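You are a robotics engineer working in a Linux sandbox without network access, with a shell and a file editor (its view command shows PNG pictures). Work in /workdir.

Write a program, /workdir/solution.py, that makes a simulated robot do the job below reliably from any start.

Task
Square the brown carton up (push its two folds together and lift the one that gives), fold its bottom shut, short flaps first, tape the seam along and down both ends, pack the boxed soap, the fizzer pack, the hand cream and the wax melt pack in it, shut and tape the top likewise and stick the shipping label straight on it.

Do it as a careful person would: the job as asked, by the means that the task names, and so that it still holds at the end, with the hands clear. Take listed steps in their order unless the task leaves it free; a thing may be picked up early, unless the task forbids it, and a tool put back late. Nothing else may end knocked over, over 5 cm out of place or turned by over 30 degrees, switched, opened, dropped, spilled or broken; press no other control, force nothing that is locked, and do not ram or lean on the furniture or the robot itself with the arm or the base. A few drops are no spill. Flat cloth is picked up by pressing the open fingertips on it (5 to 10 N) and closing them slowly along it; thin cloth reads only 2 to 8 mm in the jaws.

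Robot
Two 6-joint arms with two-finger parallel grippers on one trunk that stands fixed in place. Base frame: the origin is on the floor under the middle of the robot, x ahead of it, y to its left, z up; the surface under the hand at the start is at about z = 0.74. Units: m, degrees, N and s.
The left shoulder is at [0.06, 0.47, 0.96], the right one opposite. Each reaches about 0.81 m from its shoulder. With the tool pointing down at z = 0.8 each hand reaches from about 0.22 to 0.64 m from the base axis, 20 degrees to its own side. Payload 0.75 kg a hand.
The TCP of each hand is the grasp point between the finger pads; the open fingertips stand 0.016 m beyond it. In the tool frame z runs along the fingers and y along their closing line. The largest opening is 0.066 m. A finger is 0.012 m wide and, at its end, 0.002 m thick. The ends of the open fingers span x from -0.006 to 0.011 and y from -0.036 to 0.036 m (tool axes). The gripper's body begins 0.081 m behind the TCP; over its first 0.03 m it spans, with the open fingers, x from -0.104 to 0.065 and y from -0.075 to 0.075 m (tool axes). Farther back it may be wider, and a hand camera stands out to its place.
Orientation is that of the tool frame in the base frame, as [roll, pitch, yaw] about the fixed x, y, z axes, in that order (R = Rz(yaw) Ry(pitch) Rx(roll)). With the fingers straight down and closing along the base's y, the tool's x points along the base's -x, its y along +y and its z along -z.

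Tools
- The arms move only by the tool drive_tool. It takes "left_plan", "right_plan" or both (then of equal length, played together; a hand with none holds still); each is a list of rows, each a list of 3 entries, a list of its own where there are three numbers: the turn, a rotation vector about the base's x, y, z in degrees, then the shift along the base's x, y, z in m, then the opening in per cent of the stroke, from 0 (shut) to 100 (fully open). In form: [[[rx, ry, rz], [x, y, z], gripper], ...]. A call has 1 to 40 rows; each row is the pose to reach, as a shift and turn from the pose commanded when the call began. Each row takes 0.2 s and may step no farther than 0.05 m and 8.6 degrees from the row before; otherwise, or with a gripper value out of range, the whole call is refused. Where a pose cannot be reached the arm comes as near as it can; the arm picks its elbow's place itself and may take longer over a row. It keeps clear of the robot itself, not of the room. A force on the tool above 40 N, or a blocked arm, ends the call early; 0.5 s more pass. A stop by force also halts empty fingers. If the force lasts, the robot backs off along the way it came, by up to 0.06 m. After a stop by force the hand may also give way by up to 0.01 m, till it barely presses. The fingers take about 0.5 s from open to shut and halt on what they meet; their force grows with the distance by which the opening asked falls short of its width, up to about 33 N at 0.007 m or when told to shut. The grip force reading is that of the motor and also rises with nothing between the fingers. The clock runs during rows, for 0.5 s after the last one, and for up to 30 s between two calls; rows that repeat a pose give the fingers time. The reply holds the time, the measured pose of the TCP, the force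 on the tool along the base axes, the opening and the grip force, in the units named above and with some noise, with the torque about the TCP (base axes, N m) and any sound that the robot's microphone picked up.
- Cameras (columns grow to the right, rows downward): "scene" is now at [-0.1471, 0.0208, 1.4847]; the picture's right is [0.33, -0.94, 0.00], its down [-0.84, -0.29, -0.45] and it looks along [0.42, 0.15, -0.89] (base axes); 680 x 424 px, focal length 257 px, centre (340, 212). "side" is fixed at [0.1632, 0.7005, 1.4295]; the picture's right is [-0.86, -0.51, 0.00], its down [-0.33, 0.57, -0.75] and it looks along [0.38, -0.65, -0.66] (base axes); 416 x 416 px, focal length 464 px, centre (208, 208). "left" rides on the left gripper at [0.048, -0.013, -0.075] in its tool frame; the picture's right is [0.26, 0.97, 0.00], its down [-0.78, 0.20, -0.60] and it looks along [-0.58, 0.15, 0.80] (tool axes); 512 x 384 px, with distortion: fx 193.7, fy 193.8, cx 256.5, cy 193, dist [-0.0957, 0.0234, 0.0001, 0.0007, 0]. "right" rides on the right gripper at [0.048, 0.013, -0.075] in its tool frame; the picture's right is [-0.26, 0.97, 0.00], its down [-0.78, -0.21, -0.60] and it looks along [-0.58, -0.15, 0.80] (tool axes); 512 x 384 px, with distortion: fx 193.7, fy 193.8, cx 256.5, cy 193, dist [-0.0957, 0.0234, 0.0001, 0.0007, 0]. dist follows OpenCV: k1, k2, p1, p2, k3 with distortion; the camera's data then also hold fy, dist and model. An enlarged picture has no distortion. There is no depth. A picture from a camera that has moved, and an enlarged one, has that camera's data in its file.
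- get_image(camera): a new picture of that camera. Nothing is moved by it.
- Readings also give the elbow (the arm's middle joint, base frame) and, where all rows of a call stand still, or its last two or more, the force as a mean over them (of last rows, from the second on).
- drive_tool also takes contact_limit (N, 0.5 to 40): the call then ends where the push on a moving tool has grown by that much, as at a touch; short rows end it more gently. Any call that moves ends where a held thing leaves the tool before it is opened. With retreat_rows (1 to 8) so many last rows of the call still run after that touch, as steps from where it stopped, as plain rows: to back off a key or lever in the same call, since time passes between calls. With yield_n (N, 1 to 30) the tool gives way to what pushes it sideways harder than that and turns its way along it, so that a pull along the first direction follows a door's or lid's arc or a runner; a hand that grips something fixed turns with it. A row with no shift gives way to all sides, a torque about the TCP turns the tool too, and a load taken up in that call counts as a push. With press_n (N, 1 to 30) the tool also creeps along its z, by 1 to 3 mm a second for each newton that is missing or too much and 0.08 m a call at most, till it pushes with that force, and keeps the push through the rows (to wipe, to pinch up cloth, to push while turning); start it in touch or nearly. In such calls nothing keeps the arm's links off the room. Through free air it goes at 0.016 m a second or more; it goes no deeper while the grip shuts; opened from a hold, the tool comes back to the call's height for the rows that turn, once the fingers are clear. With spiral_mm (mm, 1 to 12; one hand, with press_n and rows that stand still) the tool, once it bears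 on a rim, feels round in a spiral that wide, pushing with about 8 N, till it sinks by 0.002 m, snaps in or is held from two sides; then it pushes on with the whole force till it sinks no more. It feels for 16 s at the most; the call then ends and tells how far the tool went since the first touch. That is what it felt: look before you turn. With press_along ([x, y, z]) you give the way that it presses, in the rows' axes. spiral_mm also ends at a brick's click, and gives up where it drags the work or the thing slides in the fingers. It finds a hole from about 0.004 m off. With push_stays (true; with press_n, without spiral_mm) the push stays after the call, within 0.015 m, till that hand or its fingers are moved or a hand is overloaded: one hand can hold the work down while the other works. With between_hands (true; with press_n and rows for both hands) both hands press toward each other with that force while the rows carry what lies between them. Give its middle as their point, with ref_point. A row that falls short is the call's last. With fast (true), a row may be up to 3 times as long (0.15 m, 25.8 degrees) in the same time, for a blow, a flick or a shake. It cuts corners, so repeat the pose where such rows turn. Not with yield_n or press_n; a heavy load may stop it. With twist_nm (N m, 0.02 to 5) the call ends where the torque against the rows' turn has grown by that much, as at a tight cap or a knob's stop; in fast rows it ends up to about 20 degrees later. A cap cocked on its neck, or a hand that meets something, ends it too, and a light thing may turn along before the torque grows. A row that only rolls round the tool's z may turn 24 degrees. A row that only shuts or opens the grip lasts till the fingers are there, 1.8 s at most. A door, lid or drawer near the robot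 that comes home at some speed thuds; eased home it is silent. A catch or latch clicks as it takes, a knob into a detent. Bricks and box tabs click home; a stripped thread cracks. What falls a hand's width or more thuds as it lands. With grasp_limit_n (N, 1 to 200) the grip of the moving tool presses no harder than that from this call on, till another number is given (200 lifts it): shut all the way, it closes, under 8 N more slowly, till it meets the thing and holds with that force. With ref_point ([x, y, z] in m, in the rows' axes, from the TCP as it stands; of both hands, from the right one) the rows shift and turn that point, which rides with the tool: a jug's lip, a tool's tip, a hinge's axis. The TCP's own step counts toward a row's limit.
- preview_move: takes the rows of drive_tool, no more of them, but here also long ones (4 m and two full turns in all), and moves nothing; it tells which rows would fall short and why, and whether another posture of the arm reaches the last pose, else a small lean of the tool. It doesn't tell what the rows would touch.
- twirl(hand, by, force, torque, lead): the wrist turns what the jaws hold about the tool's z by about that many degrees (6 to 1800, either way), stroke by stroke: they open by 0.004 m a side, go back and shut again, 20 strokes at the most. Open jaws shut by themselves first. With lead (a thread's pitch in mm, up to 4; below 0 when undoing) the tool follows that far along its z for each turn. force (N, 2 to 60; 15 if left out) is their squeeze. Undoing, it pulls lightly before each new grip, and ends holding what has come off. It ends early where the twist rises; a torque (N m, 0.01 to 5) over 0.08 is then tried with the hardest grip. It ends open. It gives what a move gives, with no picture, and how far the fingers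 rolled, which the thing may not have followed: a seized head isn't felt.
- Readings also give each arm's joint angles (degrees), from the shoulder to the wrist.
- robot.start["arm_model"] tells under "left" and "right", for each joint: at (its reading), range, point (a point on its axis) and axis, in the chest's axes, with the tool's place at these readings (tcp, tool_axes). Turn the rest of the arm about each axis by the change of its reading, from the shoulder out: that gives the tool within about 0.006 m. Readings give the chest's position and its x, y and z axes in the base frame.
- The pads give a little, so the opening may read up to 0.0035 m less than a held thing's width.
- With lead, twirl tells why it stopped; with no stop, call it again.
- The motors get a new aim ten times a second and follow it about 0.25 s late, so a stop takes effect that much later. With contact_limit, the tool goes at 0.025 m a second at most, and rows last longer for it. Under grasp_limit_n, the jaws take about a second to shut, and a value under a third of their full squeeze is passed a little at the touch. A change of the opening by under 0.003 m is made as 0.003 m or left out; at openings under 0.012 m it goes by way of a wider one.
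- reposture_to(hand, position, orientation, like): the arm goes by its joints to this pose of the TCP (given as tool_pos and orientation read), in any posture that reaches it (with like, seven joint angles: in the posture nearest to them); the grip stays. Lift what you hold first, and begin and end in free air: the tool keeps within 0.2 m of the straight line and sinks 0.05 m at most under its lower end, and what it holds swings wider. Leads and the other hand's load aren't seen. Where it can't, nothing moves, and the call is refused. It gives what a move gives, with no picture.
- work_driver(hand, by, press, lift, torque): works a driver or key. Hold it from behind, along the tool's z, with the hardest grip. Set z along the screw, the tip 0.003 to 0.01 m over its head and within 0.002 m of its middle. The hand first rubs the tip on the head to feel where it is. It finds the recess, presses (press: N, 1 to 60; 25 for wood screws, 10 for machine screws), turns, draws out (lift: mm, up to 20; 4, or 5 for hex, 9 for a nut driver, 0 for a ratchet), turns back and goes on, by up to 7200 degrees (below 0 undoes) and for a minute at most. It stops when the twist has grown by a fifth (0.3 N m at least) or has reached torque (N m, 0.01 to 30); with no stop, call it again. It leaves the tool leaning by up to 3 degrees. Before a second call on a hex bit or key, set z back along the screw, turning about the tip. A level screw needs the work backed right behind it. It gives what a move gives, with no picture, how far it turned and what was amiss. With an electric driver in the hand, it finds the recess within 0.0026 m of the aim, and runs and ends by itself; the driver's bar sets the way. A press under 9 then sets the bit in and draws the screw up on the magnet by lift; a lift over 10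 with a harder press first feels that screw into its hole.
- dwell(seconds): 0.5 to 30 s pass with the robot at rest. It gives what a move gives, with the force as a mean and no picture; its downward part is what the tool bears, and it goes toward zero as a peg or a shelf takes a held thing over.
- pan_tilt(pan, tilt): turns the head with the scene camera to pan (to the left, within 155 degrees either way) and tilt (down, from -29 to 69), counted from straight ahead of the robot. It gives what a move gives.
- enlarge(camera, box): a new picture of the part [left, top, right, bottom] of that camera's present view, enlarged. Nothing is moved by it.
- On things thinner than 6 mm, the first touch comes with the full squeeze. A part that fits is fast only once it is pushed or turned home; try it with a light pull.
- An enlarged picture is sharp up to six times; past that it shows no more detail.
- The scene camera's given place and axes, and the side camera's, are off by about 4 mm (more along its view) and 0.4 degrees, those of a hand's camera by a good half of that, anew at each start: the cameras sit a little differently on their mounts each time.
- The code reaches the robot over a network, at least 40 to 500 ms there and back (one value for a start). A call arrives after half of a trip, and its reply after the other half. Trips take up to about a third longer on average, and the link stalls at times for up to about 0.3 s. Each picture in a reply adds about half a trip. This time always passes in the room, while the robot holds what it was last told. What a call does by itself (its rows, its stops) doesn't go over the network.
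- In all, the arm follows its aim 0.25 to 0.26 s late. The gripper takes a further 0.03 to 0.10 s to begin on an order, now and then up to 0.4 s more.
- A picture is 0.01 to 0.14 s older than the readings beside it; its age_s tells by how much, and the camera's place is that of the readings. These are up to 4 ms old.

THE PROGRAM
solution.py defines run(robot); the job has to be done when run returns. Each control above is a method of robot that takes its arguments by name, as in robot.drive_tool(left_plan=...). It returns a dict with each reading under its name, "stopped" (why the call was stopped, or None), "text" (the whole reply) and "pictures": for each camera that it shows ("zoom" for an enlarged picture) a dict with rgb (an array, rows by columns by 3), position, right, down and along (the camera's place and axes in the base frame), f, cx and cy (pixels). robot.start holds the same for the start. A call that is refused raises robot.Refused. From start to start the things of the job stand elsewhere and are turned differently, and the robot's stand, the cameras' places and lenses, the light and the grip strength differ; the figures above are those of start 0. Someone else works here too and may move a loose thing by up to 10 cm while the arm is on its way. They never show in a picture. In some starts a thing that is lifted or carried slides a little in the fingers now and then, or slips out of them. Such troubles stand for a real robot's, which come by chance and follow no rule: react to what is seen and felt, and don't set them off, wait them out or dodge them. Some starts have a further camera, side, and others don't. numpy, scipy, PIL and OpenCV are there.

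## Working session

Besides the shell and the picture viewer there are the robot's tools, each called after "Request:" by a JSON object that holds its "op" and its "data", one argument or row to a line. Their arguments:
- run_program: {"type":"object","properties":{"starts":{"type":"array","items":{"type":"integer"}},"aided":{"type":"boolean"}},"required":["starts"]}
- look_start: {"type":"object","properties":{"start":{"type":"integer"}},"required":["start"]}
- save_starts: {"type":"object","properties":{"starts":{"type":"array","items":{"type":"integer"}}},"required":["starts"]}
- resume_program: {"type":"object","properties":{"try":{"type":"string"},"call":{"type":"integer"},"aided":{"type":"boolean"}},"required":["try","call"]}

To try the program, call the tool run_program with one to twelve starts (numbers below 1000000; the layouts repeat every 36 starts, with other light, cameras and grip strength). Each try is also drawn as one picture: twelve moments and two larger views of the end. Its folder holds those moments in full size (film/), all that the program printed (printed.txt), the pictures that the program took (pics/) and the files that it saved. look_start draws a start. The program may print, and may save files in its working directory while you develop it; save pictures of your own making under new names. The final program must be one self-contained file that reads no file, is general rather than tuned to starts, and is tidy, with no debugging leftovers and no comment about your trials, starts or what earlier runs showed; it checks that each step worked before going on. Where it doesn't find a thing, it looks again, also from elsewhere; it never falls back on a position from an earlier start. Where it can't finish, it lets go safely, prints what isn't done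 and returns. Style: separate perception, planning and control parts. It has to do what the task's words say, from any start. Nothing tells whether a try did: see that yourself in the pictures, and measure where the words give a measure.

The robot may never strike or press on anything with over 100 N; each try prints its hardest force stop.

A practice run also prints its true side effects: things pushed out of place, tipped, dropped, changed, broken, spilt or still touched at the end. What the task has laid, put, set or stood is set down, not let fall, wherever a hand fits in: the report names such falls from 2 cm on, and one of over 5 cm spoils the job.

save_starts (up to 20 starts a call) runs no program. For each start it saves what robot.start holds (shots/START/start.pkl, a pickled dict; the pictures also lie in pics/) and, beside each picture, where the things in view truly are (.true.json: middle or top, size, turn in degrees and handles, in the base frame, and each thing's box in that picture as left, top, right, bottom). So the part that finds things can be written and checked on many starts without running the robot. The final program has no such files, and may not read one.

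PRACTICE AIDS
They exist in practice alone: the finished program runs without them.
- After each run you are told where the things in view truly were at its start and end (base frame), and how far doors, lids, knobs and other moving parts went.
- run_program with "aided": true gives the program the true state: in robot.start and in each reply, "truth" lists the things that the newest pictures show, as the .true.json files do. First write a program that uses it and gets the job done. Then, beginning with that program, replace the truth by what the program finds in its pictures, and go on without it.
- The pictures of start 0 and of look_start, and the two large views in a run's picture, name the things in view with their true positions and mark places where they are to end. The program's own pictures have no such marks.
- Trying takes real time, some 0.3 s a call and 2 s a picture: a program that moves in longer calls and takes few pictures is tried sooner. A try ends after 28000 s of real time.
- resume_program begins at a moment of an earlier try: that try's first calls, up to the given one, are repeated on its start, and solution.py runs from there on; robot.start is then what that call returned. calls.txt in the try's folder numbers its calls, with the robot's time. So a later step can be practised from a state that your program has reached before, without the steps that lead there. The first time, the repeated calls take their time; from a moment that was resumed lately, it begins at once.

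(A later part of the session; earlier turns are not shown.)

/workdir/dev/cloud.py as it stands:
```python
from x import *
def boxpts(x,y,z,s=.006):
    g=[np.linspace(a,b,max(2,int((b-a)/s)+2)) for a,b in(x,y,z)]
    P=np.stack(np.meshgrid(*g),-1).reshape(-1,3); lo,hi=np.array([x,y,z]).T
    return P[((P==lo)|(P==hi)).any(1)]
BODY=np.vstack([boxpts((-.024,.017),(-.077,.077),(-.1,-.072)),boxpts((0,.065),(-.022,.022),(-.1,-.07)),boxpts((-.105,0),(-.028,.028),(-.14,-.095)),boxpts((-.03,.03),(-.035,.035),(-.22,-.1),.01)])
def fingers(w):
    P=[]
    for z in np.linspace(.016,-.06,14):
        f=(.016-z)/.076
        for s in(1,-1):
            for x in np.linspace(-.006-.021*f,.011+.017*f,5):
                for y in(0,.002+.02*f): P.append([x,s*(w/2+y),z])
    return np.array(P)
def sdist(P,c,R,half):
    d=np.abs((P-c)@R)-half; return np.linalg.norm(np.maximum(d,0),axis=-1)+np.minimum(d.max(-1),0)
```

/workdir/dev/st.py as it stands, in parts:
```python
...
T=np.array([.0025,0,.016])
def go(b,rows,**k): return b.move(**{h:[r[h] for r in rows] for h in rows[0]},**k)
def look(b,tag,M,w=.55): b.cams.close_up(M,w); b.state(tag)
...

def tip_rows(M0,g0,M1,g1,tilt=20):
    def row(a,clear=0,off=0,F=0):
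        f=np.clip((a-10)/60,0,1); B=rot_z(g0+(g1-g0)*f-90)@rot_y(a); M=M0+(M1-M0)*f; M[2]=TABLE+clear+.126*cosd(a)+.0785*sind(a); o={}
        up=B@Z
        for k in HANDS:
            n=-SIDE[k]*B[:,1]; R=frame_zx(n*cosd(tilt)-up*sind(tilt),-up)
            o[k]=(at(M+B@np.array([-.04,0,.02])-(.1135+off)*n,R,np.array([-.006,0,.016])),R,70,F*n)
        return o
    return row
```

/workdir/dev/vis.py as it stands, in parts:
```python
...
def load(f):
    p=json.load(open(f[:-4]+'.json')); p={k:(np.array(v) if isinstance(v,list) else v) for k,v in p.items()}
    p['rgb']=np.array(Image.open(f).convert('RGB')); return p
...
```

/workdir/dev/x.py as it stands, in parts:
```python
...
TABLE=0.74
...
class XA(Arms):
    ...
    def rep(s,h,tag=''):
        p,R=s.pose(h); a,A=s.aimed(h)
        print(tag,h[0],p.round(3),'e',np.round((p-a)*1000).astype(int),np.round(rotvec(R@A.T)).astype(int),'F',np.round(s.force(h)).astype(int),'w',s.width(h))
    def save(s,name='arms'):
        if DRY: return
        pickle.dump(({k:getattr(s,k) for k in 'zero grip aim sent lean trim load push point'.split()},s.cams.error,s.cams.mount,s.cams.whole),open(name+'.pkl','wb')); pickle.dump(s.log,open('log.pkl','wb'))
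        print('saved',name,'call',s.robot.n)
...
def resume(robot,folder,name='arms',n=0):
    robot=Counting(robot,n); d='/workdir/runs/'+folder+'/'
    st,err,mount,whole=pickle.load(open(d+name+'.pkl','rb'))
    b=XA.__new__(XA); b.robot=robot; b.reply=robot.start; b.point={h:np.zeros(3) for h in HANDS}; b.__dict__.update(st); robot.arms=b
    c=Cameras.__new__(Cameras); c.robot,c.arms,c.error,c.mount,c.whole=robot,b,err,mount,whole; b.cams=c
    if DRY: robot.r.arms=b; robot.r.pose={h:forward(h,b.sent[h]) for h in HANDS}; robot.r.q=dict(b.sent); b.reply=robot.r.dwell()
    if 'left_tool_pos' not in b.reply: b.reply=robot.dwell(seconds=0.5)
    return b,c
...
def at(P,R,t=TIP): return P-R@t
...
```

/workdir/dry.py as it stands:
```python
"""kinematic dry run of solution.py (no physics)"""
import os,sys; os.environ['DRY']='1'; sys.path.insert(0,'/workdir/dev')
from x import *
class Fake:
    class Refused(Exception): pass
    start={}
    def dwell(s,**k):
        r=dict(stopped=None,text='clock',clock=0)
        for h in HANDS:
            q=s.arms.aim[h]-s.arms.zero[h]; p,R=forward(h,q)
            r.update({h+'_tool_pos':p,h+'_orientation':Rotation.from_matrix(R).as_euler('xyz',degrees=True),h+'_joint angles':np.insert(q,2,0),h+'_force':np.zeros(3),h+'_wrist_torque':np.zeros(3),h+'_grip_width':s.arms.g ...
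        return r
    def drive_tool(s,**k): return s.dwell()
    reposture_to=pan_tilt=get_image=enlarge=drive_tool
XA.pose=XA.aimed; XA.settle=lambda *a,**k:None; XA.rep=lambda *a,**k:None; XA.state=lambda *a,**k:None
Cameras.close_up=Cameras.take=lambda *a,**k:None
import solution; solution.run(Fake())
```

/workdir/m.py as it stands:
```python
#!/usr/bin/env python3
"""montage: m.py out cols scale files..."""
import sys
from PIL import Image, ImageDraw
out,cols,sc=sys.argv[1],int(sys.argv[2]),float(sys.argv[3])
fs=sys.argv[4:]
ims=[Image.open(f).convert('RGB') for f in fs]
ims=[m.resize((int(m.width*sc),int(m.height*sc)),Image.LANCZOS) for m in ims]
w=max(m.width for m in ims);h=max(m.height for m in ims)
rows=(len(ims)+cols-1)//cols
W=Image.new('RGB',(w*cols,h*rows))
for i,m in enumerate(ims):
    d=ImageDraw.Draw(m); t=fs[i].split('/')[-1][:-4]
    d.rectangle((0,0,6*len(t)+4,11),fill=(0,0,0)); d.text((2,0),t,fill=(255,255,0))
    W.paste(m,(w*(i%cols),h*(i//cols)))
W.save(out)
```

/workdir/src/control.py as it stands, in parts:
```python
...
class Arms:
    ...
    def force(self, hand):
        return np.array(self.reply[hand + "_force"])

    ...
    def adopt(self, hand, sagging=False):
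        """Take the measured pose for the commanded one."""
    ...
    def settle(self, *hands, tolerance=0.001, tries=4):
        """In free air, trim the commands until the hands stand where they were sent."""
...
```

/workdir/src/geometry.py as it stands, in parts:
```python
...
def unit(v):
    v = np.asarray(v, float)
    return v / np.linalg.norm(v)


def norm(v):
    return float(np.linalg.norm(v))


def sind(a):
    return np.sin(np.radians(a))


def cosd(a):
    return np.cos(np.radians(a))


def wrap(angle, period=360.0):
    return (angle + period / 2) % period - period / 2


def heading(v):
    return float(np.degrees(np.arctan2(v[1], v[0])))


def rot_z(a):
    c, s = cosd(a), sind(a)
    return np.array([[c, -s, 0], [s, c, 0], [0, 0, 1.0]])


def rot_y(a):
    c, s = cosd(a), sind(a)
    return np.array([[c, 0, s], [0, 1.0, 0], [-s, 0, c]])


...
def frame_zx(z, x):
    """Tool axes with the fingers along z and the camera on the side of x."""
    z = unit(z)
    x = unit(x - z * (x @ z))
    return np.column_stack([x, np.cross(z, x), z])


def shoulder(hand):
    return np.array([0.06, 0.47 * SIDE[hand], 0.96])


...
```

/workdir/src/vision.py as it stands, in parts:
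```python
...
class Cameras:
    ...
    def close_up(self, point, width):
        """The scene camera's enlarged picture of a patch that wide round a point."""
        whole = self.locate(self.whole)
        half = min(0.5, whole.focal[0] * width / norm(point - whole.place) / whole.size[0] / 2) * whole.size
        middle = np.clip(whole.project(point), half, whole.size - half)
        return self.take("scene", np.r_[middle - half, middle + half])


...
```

Request:
{"op": "resume_program", "data": {
  "try": "055_start2",
  "call": 199,
  "aided": true
}}

```text
start 2: the program ran to its end; ended at 543 s after 39 calls; force stops 3, the hardest at 46 N; side effects: none; picture: runs/056_start2/film.png
truly, at the start (base frame, m): brown carton middle [0.343, 0.183, 0.742], turned -87.0 degrees; boxed soap middle [0.705, 0.406, 0.763], turned 171.0 degrees; brown carton inside top [0.298, 0.18, 0.818], turned -87.0 degrees; fizzer pack middle [0.603, 0.423, 0.767], turned 171.0 degrees; hand cream middle [0.69, 0.325, 0.764], turned 171.0 degrees; wax melt pack middle [0.587, 0.344, 0.761], turned 171.0 degrees; shipping label middle [0.366, -0.224, 0.815], turned -88.0 degrees; pink rosette middle [0.488, 0.524, 0.786], turned -90.0 degrees; brown carton back bottom flap middle [0.262, 0.028, 0.751], turned to 0.0 degrees (shut 90.0, open 0.0); brown carton back wall middle [0.351, 0.033, 0.751], turned to 178.0 degrees (shut 90.0, open 0.0); hat box price card middle [0.562, 0.52, 0.783], turned -90.0 degrees; brown carton back top flap middle [0.44, 0.038, 0.751], turned to 0.0 degrees (shut 90.0, open 0.0); brown carton front bottom flap middle [0.254, 0.178, 0.742], turned to 0.0 degrees (shut 90.0, open 0.0); brown carton left bottom flap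 middle [0.256, 0.213, 0.748], turned to 0.0 degrees (shut 90.0, open 0.0); greeting card pick middle [0.628, 0.522, 0.805], turned -90.0 degrees; brown carton left wall middle [0.341, 0.218, 0.748], turned to 2.0 degrees (shut 90.0, open 0.0)
truly, at the end (base frame, m): brown carton middle [0.333, 0.151, 0.886], turned -129.0 degrees; boxed soap middle [0.705, 0.406, 0.763], turned 171.0 degrees; brown carton inside top [0.397, 0.099, 0.92], turned -129.0 degrees; fizzer pack middle [0.603, 0.423, 0.767], turned 171.0 degrees; hand cream middle [0.69, 0.325, 0.764], turned 171.0 degrees; wax melt pack middle [0.587, 0.344, 0.761], turned 171.0 degrees; shipping label middle [0.366, -0.224, 0.815], turned -88.0 degrees; brown carton right bottom flap middle [0.351, 0.046, 0.922], turned to 90.0 degrees (shut 90.0, open 0.0); brown carton right wall middle [0.323, 0.019, 0.875], turned to 92.4 degrees (shut 90.0, open 0.0); brown carton back bottom flap middle [0.431, 0.08, 0.92], turned to 90.3 degrees (shut 90.0, open 0.0); brown carton front top flap middle [0.325, 0.159, 0.797], turned to 0.8 degrees (shut 90.0, open 0.0); brown carton front bottom flap middle [0.368, 0.123, 0.931], turned to 90.3 degrees (shut 90.0, open 0.0); brown carton left wall middle [0.465, 0.192, 0.875], turned to 92.4 degrees (shut 90.0, open 0.0); brown carton left top flap middle [0.457, 0.199, 0.791], turned to 0.0 degrees (shut 90.0, open 0.0); brown carton back wall middle [0.455, 0.06, 0.865], turned to 87.6 degrees (shut 90.0, open 0.0); brown carton left bottom flap middle [0.447, 0.158, 0.921], turned to 90.0 degrees (shut 90.0, open 0.0)
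truly, parts that move: brown carton back bottom flap turns from 90 (shut) to 0 (open) degrees: 0 at the start, 0 to 90.3 on the way, 90.3 at the end; brown carton back wall turns from 90 (shut) to 0 (open) degrees: 178 at the start, 87.6 to 178 on the way, 87.6 at the end; brown carton back top flap turns from 90 (shut) to 0 (open) degrees: 0 at the start, 0 to 0 on the way, 0 at the end; brown carton front bottom flap turns from 90 (shut) to 0 (open) degrees: 0 at the start, 0 to 90.3 on the way, 90.3 at the end; brown carton left bottom flap turns from 90 (shut) to 0 (open) degrees: 0 at the start, 0 to 90 on the way, 90 at the end; brown carton left wall turns from 90 (shut) to 0 (open) degrees: 2 at the start, 2 to 92.4 on the way, 92.4 at the end; brown carton right bottom flap turns from 90 (shut) to 0 (open) degrees: 90 at the start, 90 to 90.1 on the way, 90 at the end; brown carton left top flap turns from 90 (shut) to 0 (open) degrees: 0 at the start, 0 to 0 on the way, 0 at the end
  TEXT ['heard: rip']
down roller [79.  9. -7.] gap 0.159 true 61 11 11 phi 14 [0.27, 0.116, 0.866] 85.0
  TEXT ['heard: rip']
45 roller [76. 11. -8.] gap 0.152 true 53 9 10 phi 25 [0.27, 0.116, 0.866] 78.0
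58 roller [71. 15. -5.] gap 0.128 true 42 8 10 phi 37 [0.27, 0.116, 0.866] 69.0
off roller [182.  -2.  59.] gap 0.181 true 185 -7 49 phi 54 [0.27, 0.116, 0.866] 91.0
saved taped call 210
 l [0.573 0.03  0.766] e [ 0  0 -1] [ 0  0 -1] F [-8  5  6] w 0.0217
saved put call 217
pre babf=90.3 carton [0.272, 0.115, 0.866] y-138.0 t90 frbf=90.3 lebf=90.0 lew=92.4 ribf=90.1 riw=92.4
saved pre call 228
 l [0.398 0.174 0.884] e [-2 -2 -1] [0 0 0] F [12  5 -2] w 0.0456
 r [ 0.209 -0.002  0.883] e [ 1 -2 -3] [ 0  0 -1] F [ -7 -10   2] w 0.046
lift babf=90.3 carton [0.275, 0.111, 0.866] y-141.0 t90 frbf=90.3 lebf=90.0 lew=92.4 ribf=90.0 riw=92.4
45 babf=90.3 carton [0.27, 0.104, 0.866] y-135.0 t90 frbf=90.3 lebf=90.0 lew=92.4 ribf=90.0 riw=92.4
 l [0.353 0.211 0.948] e [-11 -17   1] [-1  0 -3] F [ 4 -1 -2] w 0.0456
 r [ 0.272 -0.013  0.954] e [-4  5  7] [1 0 0] F [-2 -3  3] w 0.0455
  TEXT ['stopped in row 16 (right hand): the force on the tool passed its limit at 46 N (the readings are from after th']
90 babf=90.3 carton [0.309, 0.154, 0.867] y-129.0 t90 frbf=90.3 frtf=0.8 lebf=90.0 lew=92.4 ribf=90.0 riw=92.4
 l [0.342 0.248 0.898] e [0 0 0] [0 0 0] F [ 3 -1 -2] w 0.0456
 r [0.334 0.019 0.965] e [0 0 0] [0 0 0] F [3 5 3] w 0.0452
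  TEXT ['stopped in row 21 (right hand): the force on the tool passed its limit at 40 N (the readings are from after th']
  TEXT ['stopped in row 16 (right hand): the force on the tool passed its limit at 40 N (the readings are from after th']
down babf=90.3 carton [0.338, 0.148, 0.889] y-129.0 t99 frbf=90.3 frtf=0.8 lebf=90.0 lew=92.4 ribf=90.0 riw=92.4
saved arms call 238
```

```bash
cd /workdir
cat > solution.py <<'E'
import sys; sys.path.insert(0,'/workdir/dev')
from st import *
def run(robot):
    b,c=resume(robot,'056_start2','pre',228); robot=b.robot
    def z(): t=b.T('brown carton'); return round((t['centre'][2]-.866)*1000),t['tilt']
    for tilt,N,g,native in((20,10,70,0),(20,22,70,0),(3,10,70,0),(20,10,0,0),(20,12,70,1)):
        c.close_up(np.array([.33,.06,.87]),.5)
        t=b.T('brown carton'); l=rot_z(t['yaw']+180)@X; M=np.array(t['centre'])+.0768*np.cross(l,Z)+[.007,0,0]; M[2]=.885
        def row(up=0,off=0,F=0):
            o={}
            for k in HANDS:
                n=-SIDE[k]*l; R=frame_zx(n*cosd(tilt)-Z*sind(tilt),-Z)
                o[k]=(at(M+up*Z-(.1135+off)*n,R,np.array([-.006,0,.016])),R,g,F*n)
            return o
        go(b,[row(0,.015)],step=.01,hold=3); go(b,[row(0,0,0),row(0,0,2 if native else N)],step=.005,hold=2); o=[z()]
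        if native:
            P=[[[0,0,0],[0,0,k],g] for k in(0,0,0,0,0,0,0,0,.01,.02,.03)]
            b.reply=robot.drive_tool(left_plan=P,right_plan=P,press_n=N,between_hands=True); print(b.reply['text'][:200].split('\n')[0]); b.adopt('left'); b.adopt('right')
        else: go(b,[row(.03,0,N)],hold=0)
        o.append(z()); F=b.force('left').round(),b.force('right').round()
        for i in range(3): b.reply=robot.dwell(seconds=.5); o.append(z())
        print(tilt,N,g,native,o,F); c.close_up(M,.4)
        go(b,[row(0,0,N)],step=.005); go(b,[row(0,0,0),row(0,.015)],step=.005)
E
python3 dry.py 2>&1 | tail -3
```

```text
20 10 0 0 [(-124, 0), (-124, 0), (-124, 0), (-124, 0), (-124, 0)] (array([0., 0., 0.]), array([0., 0., 0.]))
clock
20 12 70 1 [(-124, 0), (-124, 0), (-124, 0), (-124, 0), (-124, 0)] (array([0., 0., 0.]), array([0., 0., 0.]))
```

Request:
{"op": "resume_program", "data": {
  "try": "056_start2",
  "call": 228,
  "aided": true
}}

```text
start 2: the program crashed; ended at 556 s after 21 calls; force stops 1, the hardest at 40 N; side effects: order carton back bottom is still touched; order carton front bottom is still touched; picture: runs/057_start2/film.png
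truly, at the start (base frame, m): brown carton middle [0.343, 0.183, 0.742], turned -87.0 degrees; boxed soap middle [0.705, 0.406, 0.763], turned 171.0 degrees; brown carton inside top [0.298, 0.18, 0.818], turned -87.0 degrees; fizzer pack middle [0.603, 0.423, 0.767], turned 171.0 degrees; hand cream middle [0.69, 0.325, 0.764], turned 171.0 degrees; wax melt pack middle [0.587, 0.344, 0.761], turned 171.0 degrees; shipping label middle [0.366, -0.224, 0.815], turned -88.0 degrees; pink rosette middle [0.488, 0.524, 0.786], turned -90.0 degrees; brown carton back bottom flap middle [0.262, 0.028, 0.751], turned to 0.0 degrees (shut 90.0, open 0.0); brown carton back wall middle [0.351, 0.033, 0.751], turned to 178.0 degrees (shut 90.0, open 0.0); hat box price card middle [0.562, 0.52, 0.783], turned -90.0 degrees; brown carton back top flap middle [0.44, 0.038, 0.751], turned to 0.0 degrees (shut 90.0, open 0.0); brown carton front bottom flap middle [0.254, 0.178, 0.742], turned to 0.0 degrees (shut 90.0, open 0.0); brown carton left bottom flap middle [0.256, 0.213, 0.748], turned to 0.0 degrees (shut 90.0, open 0.0); greeting card pick middle [0.628, 0.522, 0.805], turned -90.0 degrees; brown carton left wall middle [0.341, 0.218, 0.748], turned to 2.0 degrees (shut 90.0, open 0.0)
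truly, at the end (base frame, m): brown carton middle [0.282, 0.061, 0.866], turned -160.0 degrees; boxed soap middle [0.705, 0.406, 0.763], turned 171.0 degrees; brown carton inside top [0.308, -0.011, 0.911], turned -160.0 degrees; fizzer pack middle [0.603, 0.423, 0.767], turned 171.0 degrees; hand cream middle [0.69, 0.325, 0.764], turned 171.0 degrees; wax melt pack middle [0.587, 0.344, 0.761], turned 171.0 degrees; shipping label middle [0.366, -0.224, 0.815], turned -88.0 degrees; brown carton right bottom flap middle [0.242, -0.033, 0.913], turned to 90.3 degrees (shut 90.0, open 0.0); brown carton right wall middle [0.206, -0.048, 0.866], turned to 92.4 degrees (shut 90.0, open 0.0); brown carton front bottom flap middle [0.295, 0.025, 0.917], turned to 90.3 degrees (shut 90.0, open 0.0); brown carton back bottom flap middle [0.328, -0.045, 0.917], turned to 90.3 degrees (shut 90.0, open 0.0); brown carton left wall middle [0.416, 0.029, 0.866], turned to 92.4 degrees (shut 90.0, open 0.0); brown carton left bottom flap middle [0.381, 0.014, 0.913], turned to 90.2 degrees (shut 90.0, open 0.0); brown carton right top flap middle [0.206, -0.048, 0.781], turned to 0.1 degrees (shut 90.0, open 0.0); brown carton back wall middle [0.341, -0.081, 0.866], turned to 87.6 degrees (shut 90.0, open 0.0); brown carton left top flap middle [0.416, 0.029, 0.782], turned to -0.0 degrees (shut 90.0, open 0.0)
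truly, parts that move: brown carton back bottom flap turns from 90 (shut) to 0 (open) degrees: 0 at the start, 0 to 90.3 on the way, 90.3 at the end; brown carton back wall turns from 90 (shut) to 0 (open) degrees: 178 at the start, 87.6 to 178 on the way, 87.6 at the end; brown carton back top flap turns from 90 (shut) to 0 (open) degrees: 0 at the start, 0 to 0 on the way, 0 at the end; brown carton front bottom flap turns from 90 (shut) to 0 (open) degrees: 0 at the start, 0 to 90.3 on the way, 90.3 at the end; brown carton left bottom flap turns from 90 (shut) to 0 (open) degrees: 0 at the start, 0 to 90.2 on the way, 90.2 at the end; brown carton left wall turns from 90 (shut) to 0 (open) degrees: 2 at the start, 2 to 92.4 on the way, 92.4 at the end; brown carton right bottom flap turns from 90 (shut) to 0 (open) degrees: 90 at the start, 90 to 90.3 on the way, 90.3 at the end; brown carton right wall turns from 90 (shut) to 0 (open) degrees: 92.4 at the start, 92.4 to 92.4 on the way, 92.4 at the end
20 10 70 0 [(0, 90), (0, 90), (0, 90), (0, 90), (0, 90)] (array([ 9.,  7., -2.]), array([-9., -7., -3.]))
  TEXT ['stopped in row 18 (left hand): the arm was blocked (hand on something outside); the commanded pose is now the ']
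  TEXT ['stopped in row 14 (right hand): the force on the tool passed its limit at 40 N (the readings are from after th']
20 22 70 0 [(0, 90), (0, 90), (0, 90), (0, 90), (0, 90)] (array([ 2., -1.,  2.]), array([0., 2., 1.]))
Traceback (most recent call last):
  File "solution.py", line 15, in run
    go(b,[row(0,.015)],step=.01,hold=3); go(b,[row(0,0,0),row(0,0,2 if native else N)],step=.005,hold=2); o=[z()]
    ~~^^^^^^^^^^^^^^^^^^^^^^^^^^^^^^^^^
  File "/workdir/dev/st.py", line 3, in go
    def go(b,rows,**k): return b.move(**{h:[r[h] for r in rows] for h in rows[0]},**k)
                               ~~~~~~^^^^^^^^^^^^^^^^^^^^^^^^^^^^^^^^^^^^^^^^^^^^^^^^^
  File "/workdir/src/control.py", line 144, in move
    return self.play(self.line_paths(routes, step, swing), hold, **options)
                     ~~~~~~~~~~~~~~~^^^^^^^^^^^^^^^^^^^^^
  File "/workdir/src/control.py", line 138, in line_paths
    paths[h].append((nearest_posture(h, p, turn(turns[h], part) @ now[h][1], like), goal[h][2], push))
                     ~~~~~~~~~~~~~~~^^^^^^^^^^^^^^^^^^^^^^^^^^^^^^^^^^^^^^^^^^^^^^
  File "/workdir/src/geometry.py", line 125, in nearest_posture
    raise Failure(f"the {hand} hand cannot reach {np.round(p, 3)}")
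geometry.Failure: the left hand cannot reach [0.444 0.105 0.883]
```

```bash
cd /workdir; python3 m.py /tmp/a.png 2 1 $(ls runs/057_start2/pics/*zoom.png | tail -5 | head -4)
```

```text
(no output)
```

View /tmp/a.png

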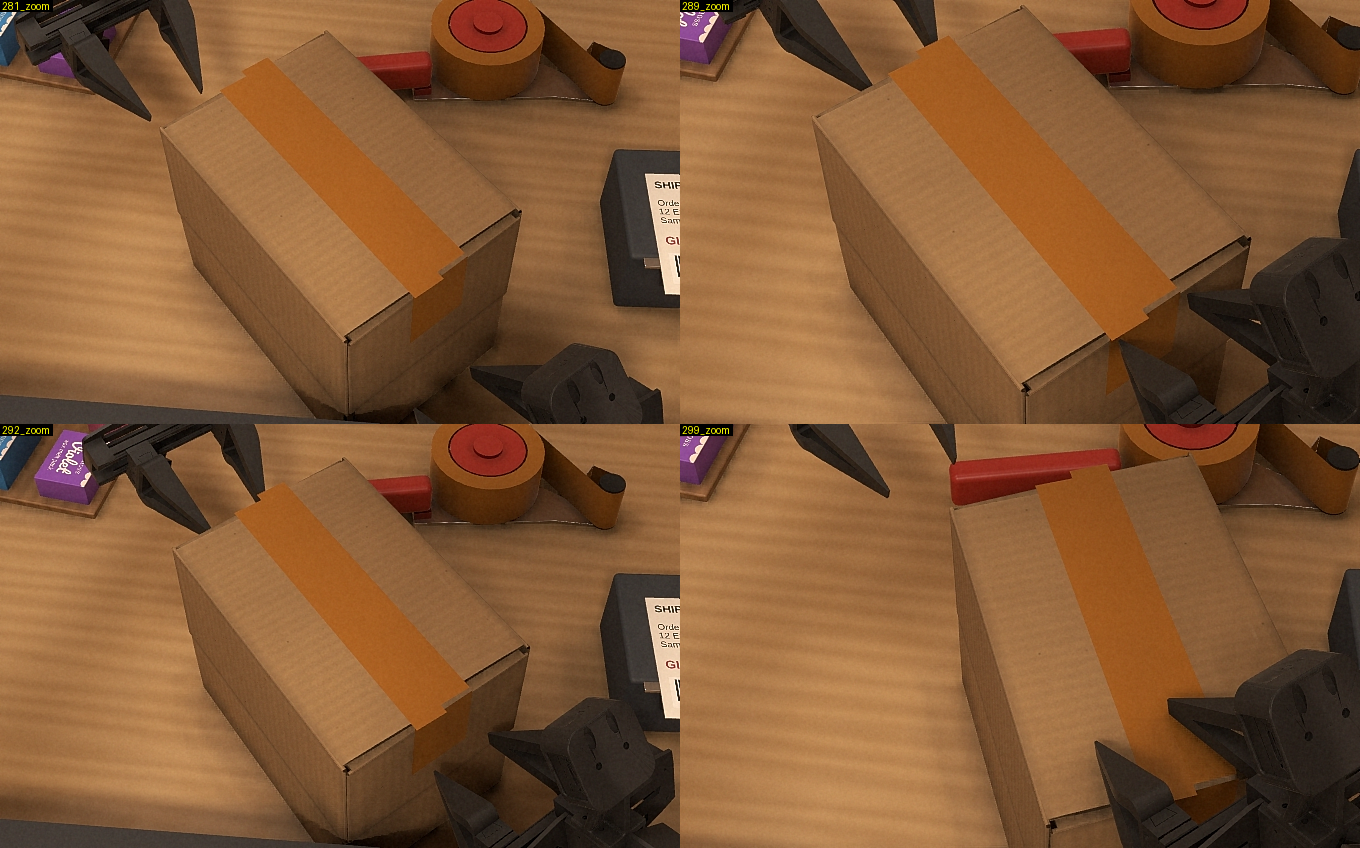

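```bash
cd /workdir; sed -i 's/for tilt,N,g,native in(.*):/for tilt,N,g,native in((8,8,70,0),(20,8,0,0),(20,10,70,1)):/; s/M\[2\]=.885/M[2]=.89/; s/row(.03,0,N)/row(.018,0,N)/; s/0,0,.01,.02,.03)/0,0,0,0,0,0,.009,.018)/' solution.py; grep -n "tilt,N" solution.py
```

```text
6:    for tilt,N,g,native in((8,8,70,0),(20,8,0,0),(20,10,70,1)):
22:        print(tilt,N,g,native,o,F); c.close_up(M,.4)
```

Request:
{"op": "resume_program", "data": {
  "try": "056_start2",
  "call": 228,
  "aided": true
}}

```text
start 2: the program ran to its end; ended at 562 s after 30 calls; force stops 0; side effects: none; picture: runs/058_start2/film.png
truly, at the start (base frame, m): brown carton middle [0.343, 0.183, 0.742], turned -87.0 degrees; boxed soap middle [0.705, 0.406, 0.763], turned 171.0 degrees; brown carton inside top [0.298, 0.18, 0.818], turned -87.0 degrees; fizzer pack middle [0.603, 0.423, 0.767], turned 171.0 degrees; hand cream middle [0.69, 0.325, 0.764], turned 171.0 degrees; wax melt pack middle [0.587, 0.344, 0.761], turned 171.0 degrees; shipping label middle [0.366, -0.224, 0.815], turned -88.0 degrees; pink rosette middle [0.488, 0.524, 0.786], turned -90.0 degrees; brown carton back bottom flap middle [0.262, 0.028, 0.751], turned to 0.0 degrees (shut 90.0, open 0.0); brown carton back wall middle [0.351, 0.033, 0.751], turned to 178.0 degrees (shut 90.0, open 0.0); hat box price card middle [0.562, 0.52, 0.783], turned -90.0 degrees; brown carton back top flap middle [0.44, 0.038, 0.751], turned to 0.0 degrees (shut 90.0, open 0.0); brown carton front bottom flap middle [0.254, 0.178, 0.742], turned to 0.0 degrees (shut 90.0, open 0.0); brown carton left bottom flap middle [0.256, 0.213, 0.748], turned to 0.0 degrees (shut 90.0, open 0.0); greeting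 card pick middle [0.628, 0.522, 0.805], turned -90.0 degrees; brown carton left wall middle [0.341, 0.218, 0.748], turned to 2.0 degrees (shut 90.0, open 0.0)
truly, at the end (base frame, m): brown carton middle [0.276, 0.113, 0.866], turned -144.0 degrees; boxed soap middle [0.705, 0.406, 0.763], turned 171.0 degrees; brown carton inside top [0.321, 0.05, 0.911], turned -144.0 degrees; fizzer pack middle [0.603, 0.423, 0.767], turned 171.0 degrees; hand cream middle [0.69, 0.325, 0.764], turned 171.0 degrees; wax melt pack middle [0.587, 0.344, 0.761], turned 171.0 degrees; shipping label middle [0.366, -0.224, 0.815], turned -88.0 degrees; brown carton left wall middle [0.414, 0.118, 0.866], turned to 92.4 degrees (shut 90.0, open 0.0); brown carton right wall middle [0.233, -0.014, 0.866], turned to 92.4 degrees (shut 90.0, open 0.0); brown carton left bottom flap middle [0.384, 0.094, 0.913], turned to 89.9 degrees (shut 90.0, open 0.0); brown carton right bottom flap middle [0.263, 0.01, 0.913], turned to 89.9 degrees (shut 90.0, open 0.0); brown carton right top flap middle [0.233, -0.013, 0.782], turned to -0.0 degrees (shut 90.0, open 0.0); brown carton left top flap middle [0.414, 0.118, 0.782], turned to 0.0 degrees (shut 90.0, open 0.0); brown carton back bottom flap middle [0.349, 0.023, 0.917], turned to 90.2 degrees (shut 90.0, open 0.0); brown carton front bottom flap middle [0.298, 0.082, 0.917], turned to 90.2 degrees (shut 90.0, open 0.0); brown carton back wall middle [0.371, -0.008, 0.866], turned to 87.6 degrees (shut 90.0, open 0.0)
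truly, parts that move: brown carton back bottom flap turns from 90 (shut) to 0 (open) degrees: 0 at the start, 0 to 90.3 on the way, 90.2 at the end; brown carton back wall turns from 90 (shut) to 0 (open) degrees: 178 at the start, 87.6 to 178 on the way, 87.6 at the end; brown carton back top flap turns from 90 (shut) to 0 (open) degrees: 0 at the start, 0 to 0 on the way, 0 at the end; brown carton front bottom flap turns from 90 (shut) to 0 (open) degrees: 0 at the start, 0 to 90.3 on the way, 90.2 at the end; brown carton left bottom flap turns from 90 (shut) to 0 (open) degrees: 0 at the start, 0 to 90 on the way, 89.9 at the end; brown carton left wall turns from 90 (shut) to 0 (open) degrees: 2 at the start, 2 to 92.4 on the way, 92.4 at the end; brown carton right wall turns from 90 (shut) to 0 (open) degrees: 92.4 at the start, 92.4 to 92.4 on the way, 92.4 at the end; brown carton right bottom flap turns from 90 (shut) to 0 (open) degrees: 90.1 at the start, 89.9 to 90.1 on the way, 89.9 at the end
  TEXT ["right hand out of reach, approached as far as the arm can: row 4 (row 4: the arm would meet the robot's body; "]
8 8 70 0 [(1, 90), (18, 90), (18, 90), (18, 90), (18, 90)] (array([13.,  2., -3.]), array([-6., -1., -5.]))
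20 8 0 0 [(0, 90), (0, 90), (0, 90), (0, 90), (0, 90)] (array([ 7.,  6., -2.]), array([-8., -4., -2.]))
clock: 553.1
20 10 70 1 [(0, 90), (1, 90), (0, 90), (0, 90), (0, 90)] (array([13.,  6., -2.]), array([-9., -8., -3.]))
  TEXT ['stopped in row 11 (left hand): the arm was blocked (hand on something outside); the commanded pose is now the ']
```

```bash
cd /workdir
python3 - <<'E'
s=open('/workdir/dev/st.py').read()
s=s[:s.index('def tip_rows')]+'''
def tip_rows(M0,g0,M1,g1,tilt=7):
    def row(a,clear=0,off=0,F=0,f=1):
        B=rot_z(g0+(g1-g0)*f-90)@rot_y(a); M=M0+(M1-M0)*f; M[2]=TABLE+clear+.126*cosd(a)+.0785*sind(a); o={}
        up=B@Z; t=np.interp(a,[0,45],[tilt,0])
        for k in HANDS:
            n=-SIDE[k]*B[:,1]; R=frame_zx(n*cosd(t)-up*sind(t),-up)
            o[k]=(at(M+B@np.array([-.04,0,.032])-(.1135+off)*n,R,np.array([.0025,0,.016])),R,70,F*n)
        return o
    return row
'''
open('/workdir/dev/st.py','w').write(s)
E
cat > solution.py <<'E'
import sys; sys.path.insert(0,'/workdir/dev')
from st import *
def run(robot):
    b,c=resume(robot,'056_start2','pre',228); robot=b.robot
    M=np.array([.331,.059,0]); row=tip_rows(M,42.3,np.array([.335,.13,0]),90,8)
    go(b,[row(0,0,.015,0,0)],step=.01); b.settle(*HANDS)
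    go(b,[row(0,0,0,0,0),row(0,0,0,9,0)],step=.005,hold=2); b.rep('left'); b.rep('right')
    go(b,[row(0,.015,0,9,0)],step=.004); look(b,'lift',M+.85*Z)
    go(b,[row(0,.015,0,9,f) for f in np.arange(.1,1.01,.1)]); look(b,'yaw',M+.85*Z)
    for a0,a1 in((5,45),(50,90)):
        go(b,[row(a,.015,0,9) for a in range(a0,a1+1,5)]); look(b,a1,M+.85*Z); b.rep('left'); b.rep('right')
    go(b,[row(90,0,0,9)],step=.004); go(b,[row(90,0,0,0),row(90,0,.025)],step=.006); look(b,'down',M+.85*Z)
    go(b,[row(90,.15,.04)]); b.save('lying')
E
python3 dry.py 2>&1 | tail -3
```

```text
(no output)
```

Request:
{"op": "resume_program", "data": {
  "try": "056_start2",
  "call": 228,
  "aided": true
}}

```text
start 2: the program ran to its end; ended at 546 s after 17 calls; force stops 0; side effects: none; picture: runs/059_start2/film.png
truly, at the start (base frame, m): brown carton middle [0.343, 0.183, 0.742], turned -87.0 degrees; boxed soap middle [0.705, 0.406, 0.763], turned 171.0 degrees; brown carton inside top [0.298, 0.18, 0.818], turned -87.0 degrees; fizzer pack middle [0.603, 0.423, 0.767], turned 171.0 degrees; hand cream middle [0.69, 0.325, 0.764], turned 171.0 degrees; wax melt pack middle [0.587, 0.344, 0.761], turned 171.0 degrees; shipping label middle [0.366, -0.224, 0.815], turned -88.0 degrees; pink rosette middle [0.488, 0.524, 0.786], turned -90.0 degrees; brown carton back bottom flap middle [0.262, 0.028, 0.751], turned to 0.0 degrees (shut 90.0, open 0.0); brown carton back wall middle [0.351, 0.033, 0.751], turned to 178.0 degrees (shut 90.0, open 0.0); hat box price card middle [0.562, 0.52, 0.783], turned -90.0 degrees; brown carton back top flap middle [0.44, 0.038, 0.751], turned to 0.0 degrees (shut 90.0, open 0.0); brown carton front bottom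 flap middle [0.254, 0.178, 0.742], turned to 0.0 degrees (shut 90.0, open 0.0); brown carton left bottom flap middle [0.256, 0.213, 0.748], turned to 0.0 degrees (shut 90.0, open 0.0); greeting card pick middle [0.628, 0.522, 0.805], turned -90.0 degrees; brown carton left wall middle [0.341, 0.218, 0.748], turned to 2.0 degrees (shut 90.0, open 0.0)
truly, at the end (base frame, m): brown carton middle [0.33, 0.128, 0.895], turned -90.0 degrees; boxed soap middle [0.705, 0.406, 0.763], turned 171.0 degrees; brown carton inside top [0.374, 0.128, 0.819], turned -90.0 degrees; fizzer pack middle [0.603, 0.423, 0.767], turned 171.0 degrees; hand cream middle [0.69, 0.325, 0.764], turned 171.0 degrees; wax melt pack middle [0.587, 0.344, 0.761], turned 171.0 degrees; shipping label middle [0.366, -0.224, 0.815], turned -88.0 degrees; brown carton left wall middle [0.33, 0.243, 0.819], turned to 92.4 degrees (shut 90.0, open 0.0); brown carton right wall middle [0.329, 0.019, 0.818], turned to 92.4 degrees (shut 90.0, open 0.0); brown carton right bottom flap middle [0.376, 0.057, 0.82], turned to 90.0 degrees (shut 90.0, open 0.0); brown carton left bottom flap middle [0.377, 0.205, 0.817], turned to 90.0 degrees (shut 90.0, open 0.0); brown carton front bottom flap middle [0.38, 0.128, 0.857], turned to 90.3 degrees (shut 90.0, open 0.0); brown carton left top flap middle [0.245, 0.244, 0.819], turned to 0.0 degrees (shut 90.0, open 0.0); brown carton right top flap middle [0.244, 0.02, 0.819], turned to -0.0 degrees (shut 90.0, open 0.0); brown carton front top flap middle [0.241, 0.128, 0.894], turned to 1.4 degrees (shut 90.0, open 0.0); brown carton back bottom flap middle [0.38, 0.134, 0.78], turned to 90.3 degrees (shut 90.0, open 0.0)
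truly, parts that move: brown carton back bottom flap turns from 90 (shut) to 0 (open) degrees: 0 at the start, 0 to 90.3 on the way, 90.3 at the end; brown carton back wall turns from 90 (shut) to 0 (open) degrees: 178 at the start, 87.6 to 178 on the way, 87.6 at the end; brown carton back top flap turns from 90 (shut) to 0 (open) degrees: 0 at the start, 0 to 0 on the way, 0 at the end; brown carton front bottom flap turns from 90 (shut) to 0 (open) degrees: 0 at the start, 0 to 90.3 on the way, 90.3 at the end; brown carton left bottom flap turns from 90 (shut) to 0 (open) degrees: 0 at the start, 0 to 90 on the way, 90 at the end; brown carton left wall turns from 90 (shut) to 0 (open) degrees: 2 at the start, 2 to 92.4 on the way, 92.4 at the end; brown carton right wall turns from 90 (shut) to 0 (open) degrees: 92.4 at the start, 92.4 to 92.4 on the way, 92.4 at the end; brown carton right bottom flap turns from 90 (shut) to 0 (open) degrees: 90.1 at the start, 90 to 90.1 on the way, 90 at the end
 l [0.401 0.175 0.902] e [ 1 -1 -1] [0 0 1] F [14  4 -4] w 0.0461
 r [0.205 0.004 0.903] e [-4  2  0] [0 0 1] F [-8 -9  1] w 0.0462
lift babf=90.3 carton [0.27, 0.115, 0.881] y-139.0 t90 frbf=90.3 lebf=90.0 lew=92.4 ribf=90.0 riw=92.4
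yaw babf=90.3 carton [0.25, 0.131, 0.881] y-92.0 t90 frbf=90.3 lebf=90.0 lew=92.4 ribf=90.0 riw=92.4
45 babf=90.3 carton [0.274, 0.13, 0.953] y-92.0 t134 frbf=90.3 lebf=90.0 lew=92.4 ribf=90.0 riw=92.4
 l [0.332 0.26  0.95 ] e [ 1  0 -2] [0 0 0] F [-2  8  0] w 0.0462
 r [0.327 0.002 0.953] e [-4  1  0] [0 0 1] F [ -2 -11   2] w 0.0459
90 babf=90.3 carton [0.327, 0.13, 0.909] y-91.0 t178 frbf=90.3 lebf=90.0 lew=92.4 ribf=90.0 riw=92.4
 l [0.369 0.26  0.871] e [ 0  0 -3] [0 0 0] F [-3 10  0] w 0.0462
 r [0.367 0.001 0.876] e [-2  1  2] [0 0 1] F [ -3 -13   3] w 0.0459
down babf=90.3 carton [0.33, 0.128, 0.895] y-90.0 t180 frbf=90.3 lebf=90.0 lew=92.4 ribf=90.0 riw=92.4
saved lying call 245
```

```bash
cd /workdir
cat > /tmp/t.py <<'E'
import sys; sys.path.insert(0,'/workdir/dev')
from st import *
L=pickle.load(open('/workdir/dev/layouts.pkl','rb')); S=shoulder('left')
for s,(t,r) in sorted(L.items()):
    o=[]
    for n in('boxed soap','fizzer pack','hand cream','wax melt pack'):
        if n not in t: o.append('   --   '); continue
        c=np.array(t[n]['centre']); sz=t[n]['size']; y=t[n]['yaw']+(0 if sz[0]>sz[1] else 90); c[2]=.748+sz[2]
        rad=heading(c-S); mis=wrap(y-rad,180); best=None
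        for rho in range(0,50,5):
            for tau in range(0,61,5):
                l=rot_z(rad+mis)@X; w=rot_z(rad+mis-90*np.sign(mis))@X
                z=unit(l*sind(tau)+cosd(tau)*(w*sind(rho)-Z*cosd(rho)))
                if norm(c-.01*l-.2*z-S)<.597: best=(tau,rho); break
            if best: break
        o.append(f"{np.hypot(*(c-S)[:2]):.2f}/{mis:+3.0f}:{best}")
    print(s,*o)
print(L[2][0]['boxed soap'])
E
python3 /tmp/t.py
```

```text
0 0.44/-79:(0, 0) 0.47/-67:(0, 0) 0.52/-81:(0, 0) 0.55/-70:(0, 0)
1 0.47/+24:(0, 0) 0.38/+31:(0, 0) 0.51/+33:(0, 0) 0.42/+40:(0, 0)
2 0.65/ -3:(15, 0) 0.55/ -4:(0, 0) 0.65/ +4:(15, 0) 0.54/ +4:(0, 0)
3 0.64/-78:(15, 10) 0.62/-87:(0, 10) 0.56/-76:(0, 0) 0.54/-87:(0, 0)
4 0.58/-83:(0, 0) 0.58/+86:(0, 0) 0.50/-83:(0, 0) 0.50/+85:(0, 0)
5 0.49/+42:(0, 0) 0.57/+35:(0, 0) 0.44/+34:(0, 0) 0.54/+28:(0, 0)
6 0.41/+17:(0, 0) 0.51/+14:(0, 0) 0.39/ +6:(0, 0) 0.49/ +5:(0, 0)
7 0.52/-61:(0, 0) 0.48/-72:(0, 0) 0.45/-56:(0, 0) 0.40/-69:(0, 0)
8 0.66/+17:(20, 0) 0.56/+21:(0, 0) 0.69/+24:(30, 0) 0.59/+28:(0, 0)
9 0.62/-90:(0, 10) 0.63/-80:(0, 10) 0.70/-90:(0, 35) 0.71/-81:(0, 35)
10 0.58/+36:(0, 0) 0.67/+31:(25, 0) 0.54/+29:(0, 0) 0.64/+24:(10, 0)
11 0.68/-35:(30, 0) 0.60/-41:(0, 0) 0.64/-29:(15, 0) 0.55/-35:(0, 0)
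12 0.48/+24:(0, 0) 0.58/+20:(0, 0) 0.46/+14:(0, 0) 0.56/+12:(0, 0)
13 0.43/ -4:(0, 0) 0.54/ -3:(0, 0) 0.45/-14:(0, 0) 0.55/-12:(0, 0)
14 0.63/-79:(0, 10) 0.61/-89:(0, 10) 0.54/-78:(0, 0) 0.53/-89:(0, 0)
15 0.54/-75:(0, 0) 0.57/-65:(0, 0) 0.62/-76:(5, 5) 0.65/-67:(35, 5)
16 0.49/+11:(0, 0) 0.59/ +9:(0, 0) 0.48/ +1:(0, 0) 0.59/ +1:(0, 0)
17 0.47/-77:(0, 0) 0.50/-65:(0, 0) 0.55/-79:(0, 0) 0.58/-68:(0, 0)
18 0.67/-71:(10, 20) 0.65/-79:(0, 15) 0.60/-68:(0, 0) 0.57/-78:(0, 0)
19 0.46/+10:(0, 0) 0.36/+12:(0, 0) 0.48/+19:(0, 0) 0.38/+24:(0, 0)
20 0.57/+38:(0, 0) 0.49/+46:(0, 0) 0.62/+44:(10, 0) 0.55/+52:(0, 0)
21 0.51/ +2:(0, 0) 0.61/ +1:(5, 0) 0.51/ -8:(0, 0) 0.62/ -6:(5, 0)
22 0.39/ +4:(0, 0) 0.50/ +4:(0, 0) 0.40/ -7:(0, 0) 0.50/ -6:(0, 0)
{'name': 'boxed soap', 'centre': [0.705, 0.406, 0.763], 'size': [0.078, 0.05, 0.03], 'yaw': 171.0, 'tilt': 0, 'foot_top_z': [0.748, 0.778], 'box': [186, 223, 217, 258]}
```

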